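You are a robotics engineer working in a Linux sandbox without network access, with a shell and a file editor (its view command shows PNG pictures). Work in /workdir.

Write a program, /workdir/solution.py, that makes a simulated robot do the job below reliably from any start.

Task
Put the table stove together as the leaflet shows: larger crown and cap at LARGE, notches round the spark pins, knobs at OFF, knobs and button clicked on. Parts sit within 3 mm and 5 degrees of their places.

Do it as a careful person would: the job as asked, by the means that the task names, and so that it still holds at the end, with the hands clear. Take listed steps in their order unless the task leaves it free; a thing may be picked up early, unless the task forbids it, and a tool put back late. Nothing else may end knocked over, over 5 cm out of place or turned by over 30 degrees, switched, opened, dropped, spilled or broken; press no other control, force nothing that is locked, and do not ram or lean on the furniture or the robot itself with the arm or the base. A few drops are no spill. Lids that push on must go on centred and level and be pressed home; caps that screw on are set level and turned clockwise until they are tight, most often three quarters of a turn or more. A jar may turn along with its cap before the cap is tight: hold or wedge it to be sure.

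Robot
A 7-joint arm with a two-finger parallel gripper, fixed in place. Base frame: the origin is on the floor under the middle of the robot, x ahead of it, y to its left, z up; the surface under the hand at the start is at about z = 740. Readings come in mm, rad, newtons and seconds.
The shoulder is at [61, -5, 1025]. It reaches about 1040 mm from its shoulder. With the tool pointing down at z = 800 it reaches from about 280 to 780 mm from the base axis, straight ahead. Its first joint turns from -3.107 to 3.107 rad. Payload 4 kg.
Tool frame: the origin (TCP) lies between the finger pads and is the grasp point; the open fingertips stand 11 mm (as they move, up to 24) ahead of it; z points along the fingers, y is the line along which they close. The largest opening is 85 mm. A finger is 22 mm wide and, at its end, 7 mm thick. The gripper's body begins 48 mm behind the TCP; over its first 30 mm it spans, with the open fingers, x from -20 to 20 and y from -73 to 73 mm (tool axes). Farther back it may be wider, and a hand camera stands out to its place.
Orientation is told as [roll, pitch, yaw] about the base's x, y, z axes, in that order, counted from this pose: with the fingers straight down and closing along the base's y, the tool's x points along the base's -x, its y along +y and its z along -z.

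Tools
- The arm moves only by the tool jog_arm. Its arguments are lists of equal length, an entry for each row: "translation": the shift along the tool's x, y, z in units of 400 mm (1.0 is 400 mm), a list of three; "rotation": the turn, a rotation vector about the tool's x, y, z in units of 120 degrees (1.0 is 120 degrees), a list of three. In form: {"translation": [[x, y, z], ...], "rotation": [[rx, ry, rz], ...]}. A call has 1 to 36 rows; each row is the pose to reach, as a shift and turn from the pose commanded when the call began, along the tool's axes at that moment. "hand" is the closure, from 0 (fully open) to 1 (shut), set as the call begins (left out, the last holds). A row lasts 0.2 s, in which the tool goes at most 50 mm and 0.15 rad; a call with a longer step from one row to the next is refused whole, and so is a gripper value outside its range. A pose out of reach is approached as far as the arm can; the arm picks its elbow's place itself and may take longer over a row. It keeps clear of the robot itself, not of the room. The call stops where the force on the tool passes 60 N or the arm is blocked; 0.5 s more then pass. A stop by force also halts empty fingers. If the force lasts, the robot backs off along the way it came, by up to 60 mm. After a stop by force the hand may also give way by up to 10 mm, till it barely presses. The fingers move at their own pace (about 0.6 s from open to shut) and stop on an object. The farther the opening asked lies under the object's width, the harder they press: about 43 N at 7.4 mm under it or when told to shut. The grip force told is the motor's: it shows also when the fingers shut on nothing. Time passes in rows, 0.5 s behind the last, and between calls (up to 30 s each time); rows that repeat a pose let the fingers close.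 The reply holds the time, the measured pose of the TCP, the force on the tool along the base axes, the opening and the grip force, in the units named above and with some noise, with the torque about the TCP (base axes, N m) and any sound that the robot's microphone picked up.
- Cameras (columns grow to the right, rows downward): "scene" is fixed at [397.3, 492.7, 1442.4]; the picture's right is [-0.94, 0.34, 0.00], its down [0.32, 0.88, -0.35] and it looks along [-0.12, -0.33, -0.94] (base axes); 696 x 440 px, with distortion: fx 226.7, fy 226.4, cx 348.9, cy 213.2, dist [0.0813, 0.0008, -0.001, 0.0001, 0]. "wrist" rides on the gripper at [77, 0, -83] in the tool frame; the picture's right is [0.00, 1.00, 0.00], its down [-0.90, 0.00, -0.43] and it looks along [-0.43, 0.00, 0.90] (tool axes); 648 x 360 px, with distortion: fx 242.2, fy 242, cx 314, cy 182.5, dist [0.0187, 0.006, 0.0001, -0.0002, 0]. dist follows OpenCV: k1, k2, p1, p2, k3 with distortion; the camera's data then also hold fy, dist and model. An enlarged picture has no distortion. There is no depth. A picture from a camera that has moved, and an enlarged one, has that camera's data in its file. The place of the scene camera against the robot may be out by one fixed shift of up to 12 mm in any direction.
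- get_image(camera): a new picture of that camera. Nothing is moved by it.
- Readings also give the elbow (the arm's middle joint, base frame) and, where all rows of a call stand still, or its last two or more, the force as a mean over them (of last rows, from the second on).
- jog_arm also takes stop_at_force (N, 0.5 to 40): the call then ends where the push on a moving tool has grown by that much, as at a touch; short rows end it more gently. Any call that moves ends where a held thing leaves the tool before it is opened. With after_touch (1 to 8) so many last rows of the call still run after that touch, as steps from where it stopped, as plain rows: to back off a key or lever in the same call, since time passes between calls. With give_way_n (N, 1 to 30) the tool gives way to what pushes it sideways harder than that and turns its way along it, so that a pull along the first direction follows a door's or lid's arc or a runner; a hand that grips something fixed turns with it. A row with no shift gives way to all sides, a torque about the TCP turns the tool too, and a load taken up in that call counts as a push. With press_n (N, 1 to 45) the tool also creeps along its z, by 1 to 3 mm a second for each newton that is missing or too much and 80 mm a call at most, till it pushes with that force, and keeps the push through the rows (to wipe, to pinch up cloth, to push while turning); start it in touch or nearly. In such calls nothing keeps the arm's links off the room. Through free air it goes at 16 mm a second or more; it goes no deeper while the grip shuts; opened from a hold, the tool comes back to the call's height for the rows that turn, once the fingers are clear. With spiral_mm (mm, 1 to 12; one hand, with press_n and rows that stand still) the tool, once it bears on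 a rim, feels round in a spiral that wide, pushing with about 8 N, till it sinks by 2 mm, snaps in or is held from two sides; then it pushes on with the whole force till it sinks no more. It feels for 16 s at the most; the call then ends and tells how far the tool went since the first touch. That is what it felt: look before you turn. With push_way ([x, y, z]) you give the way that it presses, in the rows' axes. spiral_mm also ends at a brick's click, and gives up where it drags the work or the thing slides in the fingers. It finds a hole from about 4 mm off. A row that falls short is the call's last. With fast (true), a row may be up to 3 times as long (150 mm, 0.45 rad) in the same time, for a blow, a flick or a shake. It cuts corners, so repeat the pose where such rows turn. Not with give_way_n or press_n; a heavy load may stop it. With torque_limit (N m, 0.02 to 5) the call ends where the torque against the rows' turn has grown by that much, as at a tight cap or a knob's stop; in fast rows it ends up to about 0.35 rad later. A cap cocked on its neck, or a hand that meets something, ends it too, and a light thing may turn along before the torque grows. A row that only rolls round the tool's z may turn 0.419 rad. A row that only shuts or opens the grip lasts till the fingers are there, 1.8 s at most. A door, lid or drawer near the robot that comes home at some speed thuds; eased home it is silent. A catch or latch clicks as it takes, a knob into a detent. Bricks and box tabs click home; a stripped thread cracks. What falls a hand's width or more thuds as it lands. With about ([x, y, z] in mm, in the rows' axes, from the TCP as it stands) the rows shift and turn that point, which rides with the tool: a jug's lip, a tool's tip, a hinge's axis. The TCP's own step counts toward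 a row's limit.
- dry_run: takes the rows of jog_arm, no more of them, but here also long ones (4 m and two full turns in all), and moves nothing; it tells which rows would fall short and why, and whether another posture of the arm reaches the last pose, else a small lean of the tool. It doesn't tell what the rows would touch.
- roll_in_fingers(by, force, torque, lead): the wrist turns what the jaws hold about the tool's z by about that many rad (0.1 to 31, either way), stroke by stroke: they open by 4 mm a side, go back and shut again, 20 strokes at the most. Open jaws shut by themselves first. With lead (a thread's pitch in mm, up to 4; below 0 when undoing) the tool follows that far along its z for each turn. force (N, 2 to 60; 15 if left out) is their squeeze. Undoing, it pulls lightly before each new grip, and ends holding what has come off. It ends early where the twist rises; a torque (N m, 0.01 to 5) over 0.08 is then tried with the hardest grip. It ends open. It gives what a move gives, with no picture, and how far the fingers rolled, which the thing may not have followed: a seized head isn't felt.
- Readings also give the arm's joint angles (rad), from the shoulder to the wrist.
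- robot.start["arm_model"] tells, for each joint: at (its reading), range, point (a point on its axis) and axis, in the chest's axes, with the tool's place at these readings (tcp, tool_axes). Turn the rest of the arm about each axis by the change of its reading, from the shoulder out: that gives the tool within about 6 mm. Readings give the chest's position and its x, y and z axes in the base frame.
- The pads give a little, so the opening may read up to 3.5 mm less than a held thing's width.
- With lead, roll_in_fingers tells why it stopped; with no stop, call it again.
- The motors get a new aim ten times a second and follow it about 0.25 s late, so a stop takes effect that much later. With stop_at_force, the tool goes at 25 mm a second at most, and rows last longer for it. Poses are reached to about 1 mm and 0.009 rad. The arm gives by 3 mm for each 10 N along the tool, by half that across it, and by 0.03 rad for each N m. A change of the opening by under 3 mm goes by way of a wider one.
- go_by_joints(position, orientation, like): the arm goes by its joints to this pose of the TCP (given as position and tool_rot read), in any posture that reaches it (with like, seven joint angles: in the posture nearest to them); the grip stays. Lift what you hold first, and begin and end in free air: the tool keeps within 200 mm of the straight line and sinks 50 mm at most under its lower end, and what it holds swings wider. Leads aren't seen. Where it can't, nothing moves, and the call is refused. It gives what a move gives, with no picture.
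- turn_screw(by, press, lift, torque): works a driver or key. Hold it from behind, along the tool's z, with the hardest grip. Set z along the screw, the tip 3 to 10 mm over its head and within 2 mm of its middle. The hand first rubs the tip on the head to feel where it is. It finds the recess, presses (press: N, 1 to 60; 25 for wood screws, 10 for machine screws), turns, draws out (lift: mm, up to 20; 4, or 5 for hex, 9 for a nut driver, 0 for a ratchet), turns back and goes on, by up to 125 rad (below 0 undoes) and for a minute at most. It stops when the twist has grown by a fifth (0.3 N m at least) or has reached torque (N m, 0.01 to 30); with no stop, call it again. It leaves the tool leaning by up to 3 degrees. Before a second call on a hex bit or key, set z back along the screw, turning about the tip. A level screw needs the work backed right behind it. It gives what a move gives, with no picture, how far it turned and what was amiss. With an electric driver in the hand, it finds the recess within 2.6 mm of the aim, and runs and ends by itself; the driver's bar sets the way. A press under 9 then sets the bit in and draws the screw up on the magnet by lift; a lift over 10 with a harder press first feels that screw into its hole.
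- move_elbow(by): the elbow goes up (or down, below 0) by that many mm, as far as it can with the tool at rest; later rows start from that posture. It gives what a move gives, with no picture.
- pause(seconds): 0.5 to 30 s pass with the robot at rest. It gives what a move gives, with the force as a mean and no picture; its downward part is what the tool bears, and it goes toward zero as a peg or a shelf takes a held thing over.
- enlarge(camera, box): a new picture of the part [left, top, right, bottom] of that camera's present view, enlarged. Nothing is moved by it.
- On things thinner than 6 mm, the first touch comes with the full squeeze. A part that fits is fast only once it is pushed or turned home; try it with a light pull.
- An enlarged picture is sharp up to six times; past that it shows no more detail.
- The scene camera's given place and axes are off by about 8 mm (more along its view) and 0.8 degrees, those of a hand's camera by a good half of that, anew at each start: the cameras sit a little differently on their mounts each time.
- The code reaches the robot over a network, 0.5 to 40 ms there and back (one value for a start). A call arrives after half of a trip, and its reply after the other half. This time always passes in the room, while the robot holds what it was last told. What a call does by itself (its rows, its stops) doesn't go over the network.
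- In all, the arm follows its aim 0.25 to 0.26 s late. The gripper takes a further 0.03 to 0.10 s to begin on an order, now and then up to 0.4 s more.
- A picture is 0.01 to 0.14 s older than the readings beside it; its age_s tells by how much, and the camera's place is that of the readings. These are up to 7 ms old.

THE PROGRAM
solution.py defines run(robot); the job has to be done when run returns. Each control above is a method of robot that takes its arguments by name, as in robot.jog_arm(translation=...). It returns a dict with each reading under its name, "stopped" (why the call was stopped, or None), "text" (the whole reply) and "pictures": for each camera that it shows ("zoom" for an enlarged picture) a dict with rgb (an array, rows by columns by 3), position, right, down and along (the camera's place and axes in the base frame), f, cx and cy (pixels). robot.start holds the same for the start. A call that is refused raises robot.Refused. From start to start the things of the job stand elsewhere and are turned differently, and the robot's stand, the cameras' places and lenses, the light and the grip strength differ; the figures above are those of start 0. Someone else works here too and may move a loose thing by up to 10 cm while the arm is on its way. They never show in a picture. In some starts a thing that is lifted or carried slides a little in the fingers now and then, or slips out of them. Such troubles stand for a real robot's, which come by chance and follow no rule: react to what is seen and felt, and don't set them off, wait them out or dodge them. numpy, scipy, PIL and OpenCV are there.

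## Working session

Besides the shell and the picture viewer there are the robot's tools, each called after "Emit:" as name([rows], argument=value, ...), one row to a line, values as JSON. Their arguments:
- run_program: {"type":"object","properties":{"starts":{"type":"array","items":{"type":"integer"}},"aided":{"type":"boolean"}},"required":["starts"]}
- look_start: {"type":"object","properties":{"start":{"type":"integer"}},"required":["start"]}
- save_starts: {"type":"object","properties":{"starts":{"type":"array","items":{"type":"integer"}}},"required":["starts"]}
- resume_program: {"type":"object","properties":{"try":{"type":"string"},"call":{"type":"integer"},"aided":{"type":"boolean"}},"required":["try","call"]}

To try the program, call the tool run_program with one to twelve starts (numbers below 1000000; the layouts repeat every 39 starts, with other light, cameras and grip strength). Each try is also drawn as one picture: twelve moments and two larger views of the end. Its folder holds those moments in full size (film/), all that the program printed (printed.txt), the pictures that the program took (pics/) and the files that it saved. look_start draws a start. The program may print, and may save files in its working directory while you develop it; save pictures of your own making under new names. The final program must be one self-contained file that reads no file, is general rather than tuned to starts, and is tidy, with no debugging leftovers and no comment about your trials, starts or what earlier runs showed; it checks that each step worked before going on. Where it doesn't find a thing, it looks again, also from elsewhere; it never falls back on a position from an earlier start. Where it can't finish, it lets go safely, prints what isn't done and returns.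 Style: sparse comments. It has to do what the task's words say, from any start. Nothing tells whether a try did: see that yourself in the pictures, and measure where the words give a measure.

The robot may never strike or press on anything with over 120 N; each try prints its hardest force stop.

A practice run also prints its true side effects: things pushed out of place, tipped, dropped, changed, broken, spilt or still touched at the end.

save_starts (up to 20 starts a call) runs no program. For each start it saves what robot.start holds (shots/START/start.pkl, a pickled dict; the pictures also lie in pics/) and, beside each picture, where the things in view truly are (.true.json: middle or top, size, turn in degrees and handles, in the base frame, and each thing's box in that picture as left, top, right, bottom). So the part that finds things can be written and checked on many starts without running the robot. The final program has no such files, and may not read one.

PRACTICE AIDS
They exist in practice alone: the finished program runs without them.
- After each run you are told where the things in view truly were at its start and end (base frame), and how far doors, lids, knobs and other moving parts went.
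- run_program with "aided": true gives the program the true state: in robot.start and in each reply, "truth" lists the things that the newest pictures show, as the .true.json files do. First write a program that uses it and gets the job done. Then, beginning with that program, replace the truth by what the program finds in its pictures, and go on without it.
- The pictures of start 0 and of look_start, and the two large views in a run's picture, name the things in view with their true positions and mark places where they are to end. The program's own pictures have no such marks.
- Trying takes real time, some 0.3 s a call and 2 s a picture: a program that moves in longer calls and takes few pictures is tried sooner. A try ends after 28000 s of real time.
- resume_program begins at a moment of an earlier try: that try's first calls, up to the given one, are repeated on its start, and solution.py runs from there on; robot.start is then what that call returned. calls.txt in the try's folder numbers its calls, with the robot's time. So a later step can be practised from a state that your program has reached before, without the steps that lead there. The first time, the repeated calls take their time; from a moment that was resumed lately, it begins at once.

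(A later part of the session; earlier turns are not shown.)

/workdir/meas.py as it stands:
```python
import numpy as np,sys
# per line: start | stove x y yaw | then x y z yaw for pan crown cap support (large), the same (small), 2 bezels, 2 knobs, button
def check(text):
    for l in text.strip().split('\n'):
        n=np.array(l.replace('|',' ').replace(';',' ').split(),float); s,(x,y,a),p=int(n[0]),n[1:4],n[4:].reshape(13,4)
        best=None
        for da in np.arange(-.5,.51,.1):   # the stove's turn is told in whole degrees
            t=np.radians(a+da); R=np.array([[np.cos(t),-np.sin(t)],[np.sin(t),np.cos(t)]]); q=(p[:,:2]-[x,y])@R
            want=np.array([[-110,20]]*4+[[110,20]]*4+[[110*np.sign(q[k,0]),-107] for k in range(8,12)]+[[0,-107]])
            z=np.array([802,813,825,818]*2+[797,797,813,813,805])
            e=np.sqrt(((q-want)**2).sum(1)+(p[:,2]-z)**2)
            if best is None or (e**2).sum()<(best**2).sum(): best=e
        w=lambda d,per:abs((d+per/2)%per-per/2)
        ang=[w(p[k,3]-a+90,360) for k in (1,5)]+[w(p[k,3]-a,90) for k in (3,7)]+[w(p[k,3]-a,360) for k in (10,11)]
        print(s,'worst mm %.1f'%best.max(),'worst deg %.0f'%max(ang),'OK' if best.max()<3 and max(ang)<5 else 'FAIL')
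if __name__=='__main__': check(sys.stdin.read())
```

Emit:
run_program(starts=[212,213,214,215,216,217,218,219,220,221,222,223], aided=false)

```text
start 212: the program ran to its end; ended at 499 s after 354 calls; force stops 0; side effects: none; picture: runs/049_start212/film.png
truly, at the start (base frame, mm): table stove middle [476.0, 31.0, 780.0], turned -93.0 degrees; drip pan middle [353.0, 463.0, 751.0], turned 34.0 degrees; large notched crown middle [585.0, 327.0, 754.0], turned 145.0 degrees; large flame cap middle [493.0, 327.0, 750.0], turned -90.0 degrees; square pan support middle [541.0, 477.0, 767.0], turned -90.0 degrees; knob bezel middle [405.0, 320.0, 753.0], turned -90.0 degrees; drip pan middle [361.0, -440.0, 751.0], turned -90.0 degrees; small notched crown middle [626.0, -265.0, 754.0], turned 38.0 degrees; small flame cap middle [493.0, -267.0, 750.0], turned -90.0 degrees; square pan support middle [541.0, -417.0, 767.0], turned -90.0 degrees; knob bezel middle [405.0, -260.0, 753.0], turned -90.0 degrees; pointer knob middle [258.0, 239.0, 752.0], turned 120.0 degrees; pointer knob middle [351.0, -308.0, 756.0], turned 80.0 degrees; spark button middle [335.0, -359.0, 751.0], turned -140.0 degrees; small burner tray middle [465.0, -365.0, 745.0], turned -90.0 degrees
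truly, at the end (base frame, mm): table stove middle [476.0, 31.0, 780.0], turned -93.0 degrees; drip pan middle [502.0, 139.0, 802.0], turned -11.0 degrees; large notched crown middle [503.0, 139.0, 813.0], turned 177.0 degrees; large flame cap middle [504.0, 140.0, 825.0], turned -130.0 degrees; square pan support middle [503.0, 139.0, 818.0], turned -93.0 degrees; knob bezel middle [376.0, 147.0, 797.0], turned -113.0 degrees; drip pan middle [489.0, -80.0, 802.0], turned -45.0 degrees; small notched crown middle [490.0, -81.0, 813.0], turned 177.0 degrees; small flame cap middle [491.0, -81.0, 825.0], turned -50.0 degrees; square pan support middle [490.0, -80.0, 818.0], turned -93.0 degrees; knob bezel middle [363.0, -73.0, 797.0], turned -104.0 degrees; pointer knob middle [375.0, 147.0, 813.0], turned -93.0 degrees; pointer knob middle [362.0, -73.0, 813.0], turned -93.0 degrees; spark button middle [369.0, 37.0, 805.0], turned -83.0 degrees; stove leaflet middle [791.0, 49.0, 873.0], turned -101.0 degrees
The stove is put together.

start 213: the program ran to its end; ended at 461 s after 344 calls; force stops 0; side effects: none; picture: runs/049_start213/film.png
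truly, at the start (base frame, mm): table stove middle [371.0, 345.0, 780.0], turned -43.0 degrees; drip pan middle [-41.0, 612.0, 751.0], turned -5.0 degrees; large notched crown middle [253.0, 645.0, 754.0], turned -170.0 degrees; large flame cap middle [188.0, 580.0, 750.0], turned -45.0 degrees; square pan support middle [129.0, 746.0, 766.0], turned -45.0 degrees; knob bezel middle [131.0, 513.0, 753.0], turned -45.0 degrees; drip pan middle [637.0, -56.0, 751.0], turned -45.0 degrees; small notched crown middle [731.0, 296.0, 750.0], turned 55.0 degrees; small flame cap middle [609.0, 179.0, 750.0], turned 61.0 degrees; square pan support middle [748.0, 88.0, 767.0], turned -45.0 degrees; knob bezel middle [541.0, 103.0, 753.0], turned -45.0 degrees; pointer knob middle [28.0, 421.0, 752.0], turned 97.0 degrees; pointer knob middle [587.0, 74.0, 756.0], turned -131.0 degrees; spark button middle [553.0, -6.0, 751.0], turned -87.0 degrees; small burner tray middle [658.0, 71.0, 745.0], turned -45.0 degrees
truly, at the end (base frame, mm): table stove middle [371.0, 345.0, 780.0], turned -43.0 degrees; drip pan middle [304.0, 434.0, 802.0], turned -77.0 degrees; large notched crown middle [304.0, 433.0, 813.0], turned -132.0 degrees; large flame cap middle [304.0, 433.0, 825.0], turned -89.0 degrees; square pan support middle [303.0, 434.0, 818.0], turned -132.0 degrees; knob bezel middle [218.0, 340.0, 797.0], turned -118.0 degrees; drip pan middle [466.0, 285.0, 802.0], turned -5.0 degrees; small notched crown middle [466.0, 285.0, 813.0], turned -133.0 degrees; small flame cap middle [467.0, 285.0, 825.0], turned 128.0 degrees; square pan support middle [465.0, 285.0, 818.0], turned -43.0 degrees; knob bezel middle [380.0, 192.0, 797.0], turned 22.0 degrees;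 pointer knob middle [218.0, 340.0, 813.0], turned -42.0 degrees; pointer knob middle [380.0, 192.0, 813.0], turned -42.0 degrees; spark button middle [299.0, 266.0, 805.0], turned -41.0 degrees; stove leaflet middle [630.0, 585.0, 873.0], turned -35.0 degrees
The stove is put together.

start 214: the program ran to its end; ended at 473 s after 356 calls; force stops 0; side effects: none; picture: runs/049_start214/film.png
truly, at the start (base frame, mm): table stove middle [472.0, -26.0, 780.0], turned -90.0 degrees; drip pan middle [350.0, 416.0, 751.0], turned 22.0 degrees; large notched crown middle [617.0, 255.0, 754.0], turned -135.0 degrees; large flame cap middle [493.0, 277.0, 750.0], turned -90.0 degrees; square pan support middle [541.0, 427.0, 767.0], turned -90.0 degrees; knob bezel middle [405.0, 270.0, 753.0], turned -90.0 degrees; drip pan middle [372.0, -491.0, 751.0], turned -89.0 degrees; small notched crown middle [634.0, -312.0, 754.0], turned -75.0 degrees; small flame cap middle [502.0, -317.0, 750.0], turned -89.0 degrees; square pan support middle [556.0, -546.0, 766.0], turned -80.0 degrees; knob bezel middle [414.0, -311.0, 753.0], turned -89.0 degrees; pointer knob middle [294.0, 112.0, 752.0], turned -83.0 degrees; pointer knob middle [348.0, -376.0, 756.0], turned 11.0 degrees; spark button middle [423.0, -405.0, 751.0], turned 111.0 degrees; small burner tray middle [475.0, -415.0, 745.0], turned -89.0 degrees
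truly, at the end (base frame, mm): table stove middle [472.0, -26.0, 780.0], turned -90.0 degrees; drip pan middle [492.0, 85.0, 802.0], turned -30.0 degrees; large notched crown middle [491.0, 84.0, 813.0], turned -180.0 degrees; large flame cap middle [491.0, 85.0, 825.0], turned -139.0 degrees; square pan support middle [491.0, 84.0, 818.0], turned -90.0 degrees; knob bezel middle [364.0, 84.0, 797.0], turned -160.0 degrees; drip pan middle [493.0, -135.0, 802.0], turned -38.0 degrees; small notched crown middle [493.0, -135.0, 813.0], turned -179.0 degrees; small flame cap middle [492.0, -135.0, 825.0], turned -59.0 degrees; square pan support middle [493.0, -136.0, 818.0], turned -90.0 degrees; knob bezel middle [365.0, -136.0, 797.0], turned -19.0 degrees; pointer knob middle [365.0, 84.0, 813.0], turned -90.0 degrees; pointer knob middle [366.0, -136.0, 813.0], turned -90.0 degrees; spark button middle [365.0, -26.0, 805.0], turned 153.0 degrees; stove leaflet middle [785.0, -68.0, 873.0], turned -91.0 degrees
Trying again: the small crown is not between the fingers.
The stove is put together.

start 215: the program ran to its end; ended at 466 s after 348 calls; force stops 0; side effects: none; picture: runs/049_start215/film.png
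truly, at the start (base frame, mm): table stove middle [413.0, 315.0, 780.0], turned -47.0 degrees; drip pan middle [34.0, 546.0, 751.0], turned -44.0 degrees; large notched crown middle [319.0, 709.0, 750.0], turned -30.0 degrees; large flame cap middle [223.0, 544.0, 750.0], turned -45.0 degrees; square pan support middle [151.0, 684.0, 767.0], turned -45.0 degrees; knob bezel middle [166.0, 477.0, 753.0], turned -45.0 degrees; drip pan middle [668.0, -92.0, 751.0], turned -45.0 degrees; small notched crown middle [761.0, 276.0, 750.0], turned 101.0 degrees; small flame cap middle [639.0, 123.0, 750.0], turned -45.0 degrees; square pan support middle [779.0, 51.0, 767.0], turned -45.0 degrees; knob bezel middle [572.0, 66.0, 753.0], turned -45.0 degrees; pointer knob middle [118.0, 429.0, 756.0], turned -75.0 degrees; pointer knob middle [509.0, 12.0, 756.0], turned 20.0 degrees; spark button middle [567.0, -22.0, 751.0], turned 26.0 degrees; large burner tray middle [134.0, 594.0, 745.0], turned -45.0 degrees; stove leaflet middle [591.0, 511.0, 873.0], turned -46.0 degrees
truly, at the end (base frame, mm): table stove middle [413.0, 315.0, 780.0], turned -47.0 degrees; drip pan middle [352.0, 409.0, 802.0], turned -72.0 degrees; large notched crown middle [352.0, 409.0, 813.0], turned -137.0 degrees; large flame cap middle [352.0, 410.0, 825.0], turned -93.0 degrees; square pan support middle [352.0, 409.0, 818.0], turned -47.0 degrees; knob bezel middle [260.0, 322.0, 797.0], turned -121.0 degrees; drip pan middle [503.0, 249.0, 802.0], turned -1.0 degrees; small notched crown middle [503.0, 249.0, 813.0], turned -137.0 degrees; small flame cap middle [503.0, 250.0, 825.0], turned -10.0 degrees; square pan support middle [503.0, 249.0, 818.0], turned -47.0 degrees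; knob bezel middle [411.0, 162.0, 797.0], turned -40.0 degrees; pointer knob middle [259.0, 322.0, 813.0], turned -47.0 degrees; pointer knob middle [410.0, 162.0, 813.0], turned -46.0 degrees; spark button middle [335.0, 242.0, 805.0], turned 68.0 degrees; stove leaflet middle [591.0, 511.0, 873.0], turned -46.0 degrees
The stove is put together.

start 216: the program ran to its end; ended at 251 s after 182 calls; force stops 0; side effects: none; picture: runs/049_start216/film.png
truly, at the start (base frame, mm): table stove middle [460.0, 130.0, 780.0], turned -90.0 degrees; drip pan middle [361.0, 529.0, 751.0], turned -21.0 degrees; large notched crown middle [733.0, 439.0, 750.0], turned 59.0 degrees; large flame cap middle [574.0, 434.0, 750.0], turned 104.0 degrees; square pan support middle [541.0, 577.0, 767.0], turned -90.0 degrees; knob bezel middle [405.0, 420.0, 753.0], turned -90.0 degrees; drip pan middle [352.0, -333.0, 751.0], turned -90.0 degrees; small notched crown middle [658.0, -131.0, 750.0], turned 87.0 degrees; small flame cap middle [473.0, -137.0, 750.0], turned -169.0 degrees; square pan support middle [548.0, -301.0, 767.0], turned 84.0 degrees; knob bezel middle [397.0, -153.0, 753.0], turned -90.0 degrees; pointer knob middle [337.0, 420.0, 756.0], turned -120.0 degrees; pointer knob middle [301.0, -159.0, 756.0], turned 112.0 degrees; spark button middle [375.0, -208.0, 751.0], turned 47.0 degrees
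truly, at the end (base frame, mm): table stove middle [460.0, 130.0, 780.0], turned -90.0 degrees; drip pan middle [480.0, 241.0, 802.0], turned -64.0 degrees; large notched crown middle [819.0, 419.0, 750.0], turned 58.0 degrees; large flame cap middle [574.0, 434.0, 750.0], turned 104.0 degrees; square pan support middle [541.0, 577.0, 767.0], turned -90.0 degrees; knob bezel middle [405.0, 420.0, 753.0], turned -90.0 degrees; drip pan middle [479.0, 20.0, 802.0], turned 41.0 degrees; small notched crown middle [658.0, -131.0, 750.0], turned 87.0 degrees; small flame cap middle [473.0, -137.0, 750.0], turned -169.0 degrees; square pan support middle [548.0, -301.0, 767.0], turned 84.0 degrees; knob bezel middle [397.0, -153.0, 753.0], turned -90.0 degrees; pointer knob middle [337.0, 420.0, 756.0], turned -120.0 degrees; pointer knob middle [301.0, -159.0, 756.0], turned 112.0 degrees; spark button middle [375.0, -208.0, 751.0], turned 47.0 degrees; stove leaflet middle [773.0, 140.0, 873.0], turned -91.0 degrees; large burner tray middle [465.0, 525.0, 745.0], turned -90.0 degrees
Trying again: the large crown is not between the fingers.
Trying again: the large crown cannot be gripped where it lies.
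Trying again: the large crown cannot be gripped where it lies.
Trying again: the large crown cannot be gripped where it lies.
Trying again: the large crown cannot be gripped where it lies.
Trying again: the large crown cannot be gripped where it lies.
Trying again: the large crown cannot be gripped where it lies.
Trying again: the large crown cannot be gripped where it lies.
Trying again: the large crown cannot be gripped where it lies.
Trying again: the large crown cannot be gripped where it lies.
Trying again: the large crown cannot be gripped where it lies.
Trying again: the large crown cannot be gripped where it lies.
Trying again: the large crown cannot be gripped where it lies.
Trying again: the large crown cannot be gripped where it lies.
Trying again: the large crown cannot be gripped where it lies.
Trying again: the large crown cannot be gripped where it lies.
Stopped: the large crown could not be seated. Not in place: large crown, small crown, large cap, small cap, pan support, pan support, knob bezel, knob bezel, knob, knob, spark button.

start 217: the program ran to its end; ended at 505 s after 365 calls; force stops 0; side effects: none; picture: runs/049_start217/film.png
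truly, at the start (base frame, mm): table stove middle [297.0, 484.0, 780.0], turned -46.0 degrees; drip pan middle [-134.0, 715.0, 751.0], turned -45.0 degrees; large notched crown middle [242.0, 821.0, 750.0], turned 39.0 degrees; large flame cap middle [82.0, 686.0, 750.0], turned -45.0 degrees; square pan support middle [10.0, 826.0, 767.0], turned -45.0 degrees; knob bezel middle [25.0, 619.0, 753.0], turned -45.0 degrees; drip pan middle [546.0, 65.0, 751.0], turned 86.0 degrees; small notched crown middle [560.0, 355.0, 754.0], turned 162.0 degrees; small flame cap middle [502.0, 266.0, 750.0], turned -45.0 degrees; square pan support middle [702.0, 304.0, 766.0], turned 133.0 degrees; knob bezel middle [435.0, 209.0, 753.0], turned -45.0 degrees; pointer knob middle [-23.0, 668.0, 756.0], turned 5.0 degrees; pointer knob middle [347.0, 101.0, 752.0], turned 45.0 degrees; spark button middle [472.0, 158.0, 751.0], turned -12.0 degrees; small burner tray middle [552.0, 177.0, 745.0], turned -45.0 degrees
truly, at the end (base frame, mm): table stove middle [297.0, 484.0, 780.0], turned -46.0 degrees; drip pan middle [233.0, 576.0, 802.0], turned -81.0 degrees; large notched crown middle [234.0, 577.0, 813.0], turned -135.0 degrees; large flame cap middle [234.0, 577.0, 825.0], turned -71.0 degrees; square pan support middle [234.0, 576.0, 818.0], turned -135.0 degrees; knob bezel middle [143.0, 487.0, 797.0], turned -99.0 degrees; drip pan middle [388.0, 420.0, 802.0], turned 122.0 degrees; small notched crown middle [388.0, 420.0, 813.0], turned -135.0 degrees; small flame cap middle [388.0, 421.0, 825.0], turned 19.0 degrees; square pan support middle [388.0, 420.0, 818.0], turned 134.0 degrees; knob bezel middle [298.0, 330.0, 797.0], turned -32.0 degrees; pointer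 knob middle [144.0, 487.0, 813.0], turned -45.0 degrees; pointer knob middle [298.0, 330.0, 813.0], turned -46.0 degrees; spark button middle [221.0, 409.0, 805.0], turned 34.0 degrees; stove leaflet middle [497.0, 671.0, 873.0], turned -42.0 degrees
The stove is put together.

start 218: the program ran to its end; ended at 457 s after 339 calls; force stops 0; side effects: none; picture: runs/049_start218/film.png
truly, at the start (base frame, mm): table stove middle [432.0, 27.0, 780.0], turned -90.0 degrees; drip pan middle [380.0, 492.0, 751.0], turned -89.0 degrees; large notched crown middle [606.0, 321.0, 754.0], turned 146.0 degrees; large flame cap middle [514.0, 320.0, 750.0], turned -89.0 degrees; square pan support middle [560.0, 471.0, 767.0], turned -89.0 degrees; knob bezel middle [426.0, 312.0, 753.0], turned -89.0 degrees; drip pan middle [361.0, -440.0, 751.0], turned -90.0 degrees; small notched crown middle [676.0, -272.0, 750.0], turned 77.0 degrees; small flame cap middle [567.0, -284.0, 750.0], turned 88.0 degrees; square pan support middle [541.0, -417.0, 767.0], turned -90.0 degrees; knob bezel middle [405.0, -260.0, 753.0], turned -90.0 degrees; pointer knob middle [270.0, 302.0, 752.0], turned 29.0 degrees; pointer knob middle [344.0, -277.0, 756.0], turned 145.0 degrees; spark button middle [327.0, -334.0, 751.0], turned 145.0 degrees; small burner tray middle [465.0, -365.0, 745.0], turned -90.0 degrees; stove leaflet middle [735.0, 21.0, 873.0], turned -91.0 degrees
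truly, at the end (base frame, mm): table stove middle [432.0, 27.0, 780.0], turned -90.0 degrees; drip pan middle [451.0, 136.0, 802.0], turned -128.0 degrees; large notched crown middle [451.0, 136.0, 813.0], turned 179.0 degrees; large flame cap middle [451.0, 136.0, 825.0], turned -121.0 degrees; square pan support middle [452.0, 137.0, 818.0], turned -90.0 degrees; knob bezel middle [325.0, 136.0, 797.0], turned -148.0 degrees; drip pan middle [451.0, -83.0, 802.0], turned -81.0 degrees; small notched crown middle [451.0, -83.0, 813.0], turned 180.0 degrees; small flame cap middle [452.0, -83.0, 825.0], turned 138.0 degrees; square pan support middle [452.0, -82.0, 818.0], turned -90.0 degrees; knob bezel middle [324.0, -83.0, 797.0], turned -20.0 degrees; pointer knob middle [325.0, 137.0, 813.0], turned -90.0 degrees; pointer knob middle [325.0, -83.0, 813.0], turned -90.0 degrees; spark button middle [325.0, 27.0, 805.0], turned -178.0 degrees; stove leaflet middle [735.0, 21.0, 873.0], turned -91.0 degrees
The stove is put together.

start 219: the program ran to its end; ended at 510 s after 382 calls; force stops 0; side effects: none; picture: runs/049_start219/film.png
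truly, at the start (base frame, mm): table stove middle [585.0, 129.0, 780.0], turned -89.0 degrees; drip pan middle [461.0, 600.0, 751.0], turned -90.0 degrees; large notched crown middle [720.0, 437.0, 754.0], turned -151.0 degrees; large flame cap middle [611.0, 408.0, 750.0], turned -111.0 degrees; square pan support middle [638.0, 631.0, 766.0], turned 95.0 degrees; knob bezel middle [505.0, 420.0, 753.0], turned -90.0 degrees; drip pan middle [474.0, -336.0, 751.0], turned -75.0 degrees; small notched crown middle [699.0, -148.0, 754.0], turned 66.0 degrees; small flame cap middle [585.0, -147.0, 750.0], turned -118.0 degrees; square pan support middle [641.0, -317.0, 767.0], turned -90.0 degrees; knob bezel middle [505.0, -160.0, 753.0], turned -90.0 degrees; pointer knob middle [444.0, 484.0, 756.0], turned -167.0 degrees; pointer knob middle [446.0, -134.0, 756.0], turned -123.0 degrees; spark button middle [404.0, -191.0, 751.0], turned -67.0 degrees; small burner tray middle [565.0, -265.0, 745.0], turned -90.0 degrees
truly, at the end (base frame, mm): table stove middle [585.0, 129.0, 780.0], turned -89.0 degrees; drip pan middle [602.0, 240.0, 802.0], turned -138.0 degrees; large notched crown middle [603.0, 240.0, 813.0], turned -179.0 degrees; large flame cap middle [603.0, 241.0, 825.0], turned -170.0 degrees; square pan support middle [602.0, 239.0, 818.0], turned 1.0 degrees; knob bezel middle [476.0, 237.0, 797.0], turned -148.0 degrees; drip pan middle [607.0, 20.0, 802.0], turned -44.0 degrees; small notched crown middle [607.0, 20.0, 813.0], turned -179.0 degrees; small flame cap middle [606.0, 20.0, 825.0], turned -28.0 degrees; square pan support middle [607.0, 20.0, 818.0], turned -89.0 degrees; knob bezel middle [480.0, 17.0, 797.0], turned 1.0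 degrees; pointer knob middle [476.0, 237.0, 813.0], turned -88.0 degrees; pointer knob middle [480.0, 17.0, 813.0], turned -89.0 degrees; spark button middle [478.0, 127.0, 805.0], turned -44.0 degrees; stove leaflet middle [909.0, 95.0, 873.0], turned -93.0 degrees
Trying again: the arm was stopped on its way: stopped in row 2: the held thing left the tool; the commanded pose is now the measured one.
Trying again: the small crown is not between the fingers.
The stove is put together.

start 220: the program ran to its end; ended at 1180 s after 680 calls; force stops 0; side effects: none; picture: runs/049_start220/film.png
truly, at the start (base frame, mm): table stove middle [413.0, -24.0, 780.0], turned -92.0 degrees; drip pan middle [319.0, 444.0, 751.0], turned -89.0 degrees; large notched crown middle [546.0, 251.0, 754.0], turned -4.0 degrees; large flame cap middle [453.0, 260.0, 750.0], turned -129.0 degrees; square pan support middle [500.0, 424.0, 767.0], turned -89.0 degrees; knob bezel middle [367.0, 265.0, 753.0], turned -89.0 degrees; drip pan middle [311.0, -490.0, 751.0], turned -90.0 degrees; small notched crown middle [576.0, -296.0, 754.0], turned -2.0 degrees; small flame cap middle [419.0, -319.0, 750.0], turned 176.0 degrees; square pan support middle [503.0, -523.0, 766.0], turned -83.0 degrees; knob bezel middle [355.0, -310.0, 753.0], turned -90.0 degrees; pointer knob middle [278.0, 269.0, 756.0], turned -62.0 degrees; pointer knob middle [316.0, -370.0, 756.0], turned 147.0 degrees; spark button middle [256.0, -400.0, 751.0], turned 23.0 degrees; stove leaflet middle [733.0, -71.0, 873.0], turned -93.0 degrees
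truly, at the end (base frame, mm): table stove middle [413.0, -24.0, 780.0], turned -92.0 degrees; drip pan middle [437.0, 86.0, 802.0], turned -111.0 degrees; large notched crown middle [437.0, 86.0, 813.0], turned 178.0 degrees; large flame cap middle [438.0, 86.0, 825.0], turned 159.0 degrees; square pan support middle [437.0, 87.0, 818.0], turned -92.0 degrees; knob bezel middle [310.0, 90.0, 797.0], turned -120.0 degrees; drip pan middle [428.0, -134.0, 802.0], turned -3.0 degrees; small notched crown middle [429.0, -134.0, 813.0], turned 178.0 degrees; small flame cap middle [429.0, -134.0, 825.0], turned -158.0 degrees; square pan support middle [430.0, -134.0, 818.0], turned -2.0 degrees; knob bezel middle [303.0, -129.0, 797.0], turned -28.0 degrees; pointer knob middle [310.0, 90.0, 813.0], turned -93.0 degrees; pointer knob middle [302.0, -130.0, 813.0], turned -92.0 degrees; spark button middle [306.0, -20.0, 805.0], turned 17.0 degrees; stove leaflet middle [733.0, -71.0, 873.0], turned -93.0 degrees
Trying again: the large crown slipped out of the fingers.
Trying again: the arm was stopped on its way: stopped in row 12: the held thing left the tool; the commanded pose is now the measured one.
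Trying again: the arm was stopped on its way: stopped in row 14: the held thing left the tool; the commanded pose is now the measured one.
Trying again: the knob bezel does not sit right.
The stove is put together.

start 221: the program ran to its end; ended at 455 s after 337 calls; force stops 0; side effects: none; picture: runs/049_start221/film.png
truly, at the start (base frame, mm): table stove middle [402.0, 370.0, 780.0], turned -45.0 degrees; drip pan middle [60.0, 609.0, 751.0], turned 41.0 degrees; large notched crown middle [368.0, 762.0, 750.0], turned 59.0 degrees; large flame cap middle [244.0, 636.0, 750.0], turned 156.0 degrees; square pan support middle [151.0, 755.0, 767.0], turned -45.0 degrees; knob bezel middle [166.0, 548.0, 753.0], turned -45.0 degrees; drip pan middle [672.0, -21.0, 751.0], turned -45.0 degrees; small notched crown middle [751.0, 347.0, 750.0], turned -20.0 degrees; small flame cap middle [681.0, 260.0, 750.0], turned -64.0 degrees; square pan support middle [783.0, 123.0, 767.0], turned -45.0 degrees; knob bezel middle [576.0, 138.0, 753.0], turned -45.0 degrees; pointer knob middle [103.0, 496.0, 756.0], turned 8.0 degrees; pointer knob middle [509.0, 75.0, 756.0], turned -106.0 degrees; spark button middle [620.0, 101.0, 751.0], turned 46.0 degrees; small burner tray middle [693.0, 106.0, 745.0], turned -45.0 degrees
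truly, at the end (base frame, mm): table stove middle [402.0, 370.0, 780.0], turned -45.0 degrees; drip pan middle [338.0, 463.0, 802.0], turned 27.0 degrees; large notched crown middle [338.0, 462.0, 813.0], turned -135.0 degrees; large flame cap middle [338.0, 462.0, 825.0], turned -138.0 degrees; square pan support middle [339.0, 463.0, 818.0], turned -46.0 degrees; knob bezel middle [248.0, 373.0, 797.0], turned -39.0 degrees; drip pan middle [492.0, 306.0, 802.0], turned -71.0 degrees; small notched crown middle [493.0, 306.0, 813.0], turned -136.0 degrees; small flame cap middle [492.0, 307.0, 825.0], turned 7.0 degrees; square pan support middle [492.0, 307.0, 818.0], turned -46.0 degrees; knob bezel middle [402.0, 217.0, 797.0], turned 29.0 degrees; pointer knob middle [248.0, 374.0, 813.0], turned -46.0 degrees; pointer knob middle [403.0, 217.0, 813.0], turned -46.0 degrees; spark button middle [325.0, 295.0, 805.0], turned 62.0 degrees; stove leaflet middle [609.0, 621.0, 873.0], turned -42.0 degrees
The stove is put together.

start 222: the program ran to its end; ended at 641 s after 455 calls; force stops 0; side effects: none; picture: runs/049_start222/film.png
truly, at the start (base frame, mm): table stove middle [397.0, 438.0, 780.0], turned -45.0 degrees; drip pan middle [-21.0, 667.0, 751.0], turned -98.0 degrees; large notched crown middle [285.0, 734.0, 754.0], turned 95.0 degrees; large flame cap middle [188.0, 651.0, 750.0], turned -45.0 degrees; square pan support middle [116.0, 791.0, 767.0], turned -45.0 degrees; knob bezel middle [131.0, 583.0, 753.0], turned -45.0 degrees; drip pan middle [637.0, 15.0, 751.0], turned -45.0 degrees; small notched crown middle [651.0, 298.0, 754.0], turned -70.0 degrees; small flame cap middle [608.0, 231.0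, 750.0], turned -45.0 degrees; square pan support middle [748.0, 158.0, 767.0], turned -45.0 degrees; knob bezel middle [541.0, 173.0, 753.0], turned -45.0 degrees; pointer knob middle [93.0, 448.0, 752.0], turned -93.0 degrees; pointer knob middle [331.0, 209.0, 752.0], turned -146.0 degrees; spark button middle [458.0, 52.0, 747.0], turned -146.0 degrees
truly, at the end (base frame, mm): table stove middle [397.0, 438.0, 780.0], turned -45.0 degrees; drip pan middle [332.0, 530.0, 802.0], turned -111.0 degrees; large notched crown middle [333.0, 530.0, 813.0], turned -135.0 degrees; large flame cap middle [333.0, 530.0, 825.0], turned -81.0 degrees; square pan support middle [333.0, 530.0, 818.0], turned -45.0 degrees; knob bezel middle [243.0, 440.0, 797.0], turned -120.0 degrees; drip pan middle [488.0, 375.0, 802.0], turned 29.0 degrees; small notched crown middle [488.0, 374.0, 813.0], turned -135.0 degrees; small flame cap middle [489.0, 375.0, 825.0], turned -67.0 degrees; square pan support middle [488.0, 375.0, 818.0], turned -45.0 degrees; knob bezel middle [399.0, 285.0, 797.0], turned 53.0 degrees; pointer knob middle [243.0, 440.0, 813.0], turned -46.0 degrees; pointer knob middle [399.0, 285.0, 813.0], turned -45.0 degrees; spark button middle [321.0, 363.0, 805.0], turned -109.0 degrees; stove leaflet middle [579.0, 644.0, 873.0], turned -44.0 degrees
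Trying again: the arm was stopped on its way: stopped in row 9: the held thing left the tool; the commanded pose is now the measured one.
Trying again: the arm was stopped on its way: stopped in row 4: the held thing left the tool; the commanded pose is now the measured one.
Trying again: the knob bezel is not between the fingers.
Trying again: the knob bezel is not between the fingers.
Trying again: the knob bezel is not between the fingers.
The stove is put together.

start 223: the program ran to its end; ended at 475 s after 347 calls; force stops 0; side effects: none; picture: runs/049_start223/film.png
truly, at the start (base frame, mm): table stove middle [452.0, 75.0, 780.0], turned -91.0 degrees; drip pan middle [361.0, 550.0, 751.0], turned -90.0 degrees; large notched crown middle [689.0, 370.0, 750.0], turned 11.0 degrees; large flame cap middle [499.0, 406.0, 750.0], turned -163.0 degrees; square pan support middle [532.0, 569.0, 766.0], turned 11.0 degrees; knob bezel middle [405.0, 370.0, 753.0], turned -90.0 degrees; drip pan middle [361.0, -390.0, 751.0], turned -90.0 degrees; small notched crown middle [667.0, -201.0, 750.0], turned -157.0 degrees; small flame cap middle [528.0, -199.0, 750.0], turned -175.0 degrees; square pan support middle [541.0, -367.0, 767.0], turned -90.0 degrees; knob bezel middle [405.0, -210.0, 753.0], turned -90.0 degrees; pointer knob middle [357.0, 449.0, 756.0], turned -27.0 degrees; pointer knob middle [314.0, -185.0, 756.0], turned 113.0 degrees; spark button middle [367.0, -303.0, 751.0], turned -145.0 degrees; small burner tray middle [465.0, -315.0, 745.0], turned -90.0 degrees
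truly, at the end (base frame, mm): table stove middle [452.0, 75.0, 780.0], turned -91.0 degrees; drip pan middle [474.0, 185.0, 802.0], turned -180.0 degrees; large notched crown middle [474.0, 185.0, 813.0], turned 178.0 degrees; large flame cap middle [474.0, 186.0, 825.0], turned 176.0 degrees; square pan support middle [474.0, 185.0, 818.0], turned -1.0 degrees; knob bezel middle [347.0, 187.0, 797.0], turned -111.0 degrees; drip pan middle [470.0, -35.0, 802.0], turned -23.0 degrees; small notched crown middle [471.0, -35.0, 813.0], turned 179.0 degrees; small flame cap middle [471.0, -34.0, 825.0], turned -97.0 degrees; square pan support middle [470.0, -35.0, 818.0], turned -91.0 degrees; knob bezel middle [344.0, -33.0, 797.0], turned -10.0 degrees; pointer knob middle [347.0, 187.0, 813.0], turned -91.0 degrees; pointer knob middle [343.0, -33.0, 813.0], turned -91.0 degrees; spark button middle [345.0, 77.0, 805.0], turned -72.0 degrees; stove leaflet middle [772.0, 81.0, 873.0], turned -86.0 degrees
The stove is put together.
```

```bash
cd /workdir && python3 meas.py <<'E'
212 | 476 31 -93 | 502 139 802 -11; 503 139 813 177; 504 140 825 -130; 503 139 818 -93; 489 -80 802 -45; 490 -81 813 177; 491 -81 825 -50; 490 -80 818 -93; 376 147 797 0; 363 -73 797 0; 375 147 813 -93; 362 -73 813 -93; 369 37 805 0
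213 | 371 345 -43 | 304 434 802 0; 304 433 813 -132; 304 433 825 0; 303 434 818 -132; 466 285 802 0; 466 285 813 -133; 467 285 825 0; 465 285 818 -43; 218 340 797 0; 380 192 797 0; 218 340 813 -42; 380 192 813 -42; 299 266 805 0
214 | 472 -26 -90 | 492 85 802 0; 491 84 813 -180; 491 85 825 0; 491 84 818 -90; 493 -135 802 0; 493 -135 813 -179; 492 -135 825 0; 493 -136 818 -90; 364 84 797 0; 365 -136 797 0; 365 84 813 -90; 366 -136 813 -90; 365 -26 805 0
215 | 413 315 -47 | 352 409 802 0; 352 409 813 -137; 352 410 825 0; 352 409 818 -47; 503 249 802 0; 503 249 813 -137; 503 250 825 0; 503 249 818 -47; 260 322 797 0; 411 162 797 0; 259 322 813 -47; 410 162 813 -46; 335 242 805 0
217 | 297 484 -46 | 233 576 802 0; 234 577 813 -135; 234 577 825 0; 234 576 818 -135; 388 420 802 0; 388 420 813 -135; 388 421 825 0; 388 420 818 134; 143 487 797 0; 298 330 797 0; 144 487 813 -45; 298 330 813 -46; 221 409 805 0
218 | 432 27 -90 | 451 136 802 0; 451 136 813 179; 451 136 825 0; 452 137 818 -90; 451 -83 802 0; 451 -83 813 180; 452 -83 825 0; 452 -82 818 -90; 325 136 797 0; 324 -83 797 0; 325 137 813 -90; 325 -83 813 -90; 325 27 805 0
219 | 585 129 -89 | 602 240 802 0; 603 240 813 -179; 603 241 825 0; 602 239 818 1; 607 20 802 0; 607 20 813 -179; 606 20 825 0; 607 20 818 -89; 476 237 797 0; 480 17 797 0; 476 237 813 -88; 480 17 813 -89; 478 127 805 0
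220 | 413 -24 -92 | 437 86 802 0; 437 86 813 178; 438 86 825 0; 437 87 818 -92; 428 -134 802 0; 429 -134 813 178; 429 -134 825 0; 430 -134 818 -2; 310 90 797 0; 303 -129 797 0; 310 90 813 -93; 302 -130 813 -92; 306 -20 805 0
221 | 402 370 -45 | 338 463 802 0; 338 462 813 -135; 338 462 825 0; 339 463 818 -46; 492 306 802 0; 493 306 813 -136; 492 307 825 0; 492 307 818 -46; 248 373 797 0; 402 217 797 0; 248 374 813 -46; 403 217 813 -46; 325 295 805 0
222 | 397 438 -45 | 332 530 802 0; 333 530 813 -135; 333 530 825 0; 333 530 818 -45; 488 375 802 0; 488 374 813 -135; 489 375 825 0; 488 375 818 -45; 243 440 797 0; 399 285 797 0; 243 440 813 -46; 399 285 813 -45; 321 363 805 0
223 | 452 75 -91 | 474 185 802 0; 474 185 813 178; 474 186 825 0; 474 185 818 -1; 470 -35 802 0; 471 -35 813 179; 471 -34 825 0; 470 -35 818 -91; 347 187 797 0; 344 -33 797 0; 347 187 813 -91; 343 -33 813 -91; 345 77 805 0
E
cat runs/049_start216/calls.txt | cut -c1-170 | sed -n 55,125p; ls src; cat build.sh; wc -l src/*
```

```text
212 worst mm 1.9 worst deg 0 OK
213 worst mm 1.5 worst deg 1 OK
214 worst mm 1.1 worst deg 1 OK
215 worst mm 1.3 worst deg 1 OK
217 worst mm 1.5 worst deg 1 OK
218 worst mm 1.4 worst deg 1 OK
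219 worst mm 1.6 worst deg 1 OK
220 worst mm 1.8 worst deg 1 OK
221 worst mm 2.0 worst deg 1 OK
222 worst mm 1.4 worst deg 1 OK
223 worst mm 1.5 worst deg 1 OK
55 72.3 s enlarge
56 73.3 s jog_arm
57 76.3 s jog_arm
58 78.3 s jog_arm
59 79.4 s jog_arm
60 79.4 s enlarge
61 82.7 s jog_arm
62 84.0 s jog_arm
63 84.0 s enlarge
64 85.4 s jog_arm
65 87.8 s jog_arm
66 87.9 s enlarge
67 88.8 s jog_arm
68 91.4 s jog_arm
69 92.9 s jog_arm
70 92.9 s enlarge
71 94.1 s jog_arm
72 95.1 s jog_arm
73 99.4 s jog_arm
74 100.5 s jog_arm
75 101.4 s jog_arm
76 101.4 s enlarge
77 102.4 s jog_arm
78 105.4 s jog_arm
79 105.4 s enlarge
80 107.6 s jog_arm
81 108.5 s jog_arm
82 110.0 s jog_arm
83 111.3 s jog_arm
84 111.3 s enlarge
85 114.3 s jog_arm
86 115.4 s jog_arm
87 115.4 s enlarge
88 117.3 s jog_arm
89 121.9 s jog_arm
90 122.0 s enlarge
91 122.9 s jog_arm
92 125.5 s jog_arm
93 127.0 s jog_arm
94 127.0 s enlarge
95 128.7 s jog_arm
96 129.8 s jog_arm
97 132.0 s jog_arm
98 132.0 s get_image
99 133.8 s enlarge
100 133.8 s enlarge
101 136.2 s jog_arm
102 136.2 s enlarge
103 137.8 s jog_arm
104 140.0 s jog_arm
105 140.0 s get_image
106 141.8 s enlarge
107 144.1 s jog_arm
108 144.1 s enlarge
109 146.6 s jog_arm
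110 148.8 s jog_arm
111 148.8 s get_image
112 153.6 s jog_arm
113 153.6 s enlarge
114 155.2 s jog_arm
115 157.4 s jog_arm
116 157.4 s get_image
117 159.2 s enlarge
118 161.5 s jog_arm
119 161.5 s enlarge
120 163.1 s jog_arm
121 165.3 s jog_arm
122 165.3 s get_image
123 169.3 s jog_arm
124 169.3 s enlarge
125 170.9 s jog_arm
a_arm.py
b_view.py
c_stove.py
d_parts.py
e_world.py
f_job.py
g_fit.py
x_cock.py
x_collect.py
x_dev.py
x_drag.py
x_drop.py
x_edge.py
x_exp.py
x_log.py
x_rub.py
x_topple.py
#!/bin/bash
cd /workdir; cat src/[a-h]_*.py ${@} > solution.py; python3 -c "import ast;ast.parse(open('solution.py').read())"; wc -l solution.py
   331 src/a_arm.py
   330 src/b_view.py
    74 src/c_stove.py
   404 src/d_parts.py
   270 src/e_world.py
   228 src/f_job.py
   374 src/g_fit.py
    21 src/x_cock.py
    53 src/x_collect.py
    72 src/x_dev.py
    17 src/x_drag.py
    38 src/x_drop.py
    51 src/x_edge.py
    20 src/x_exp.py
    16 src/x_log.py
    10 src/x_rub.py
    52 src/x_topple.py
  2361 total
```

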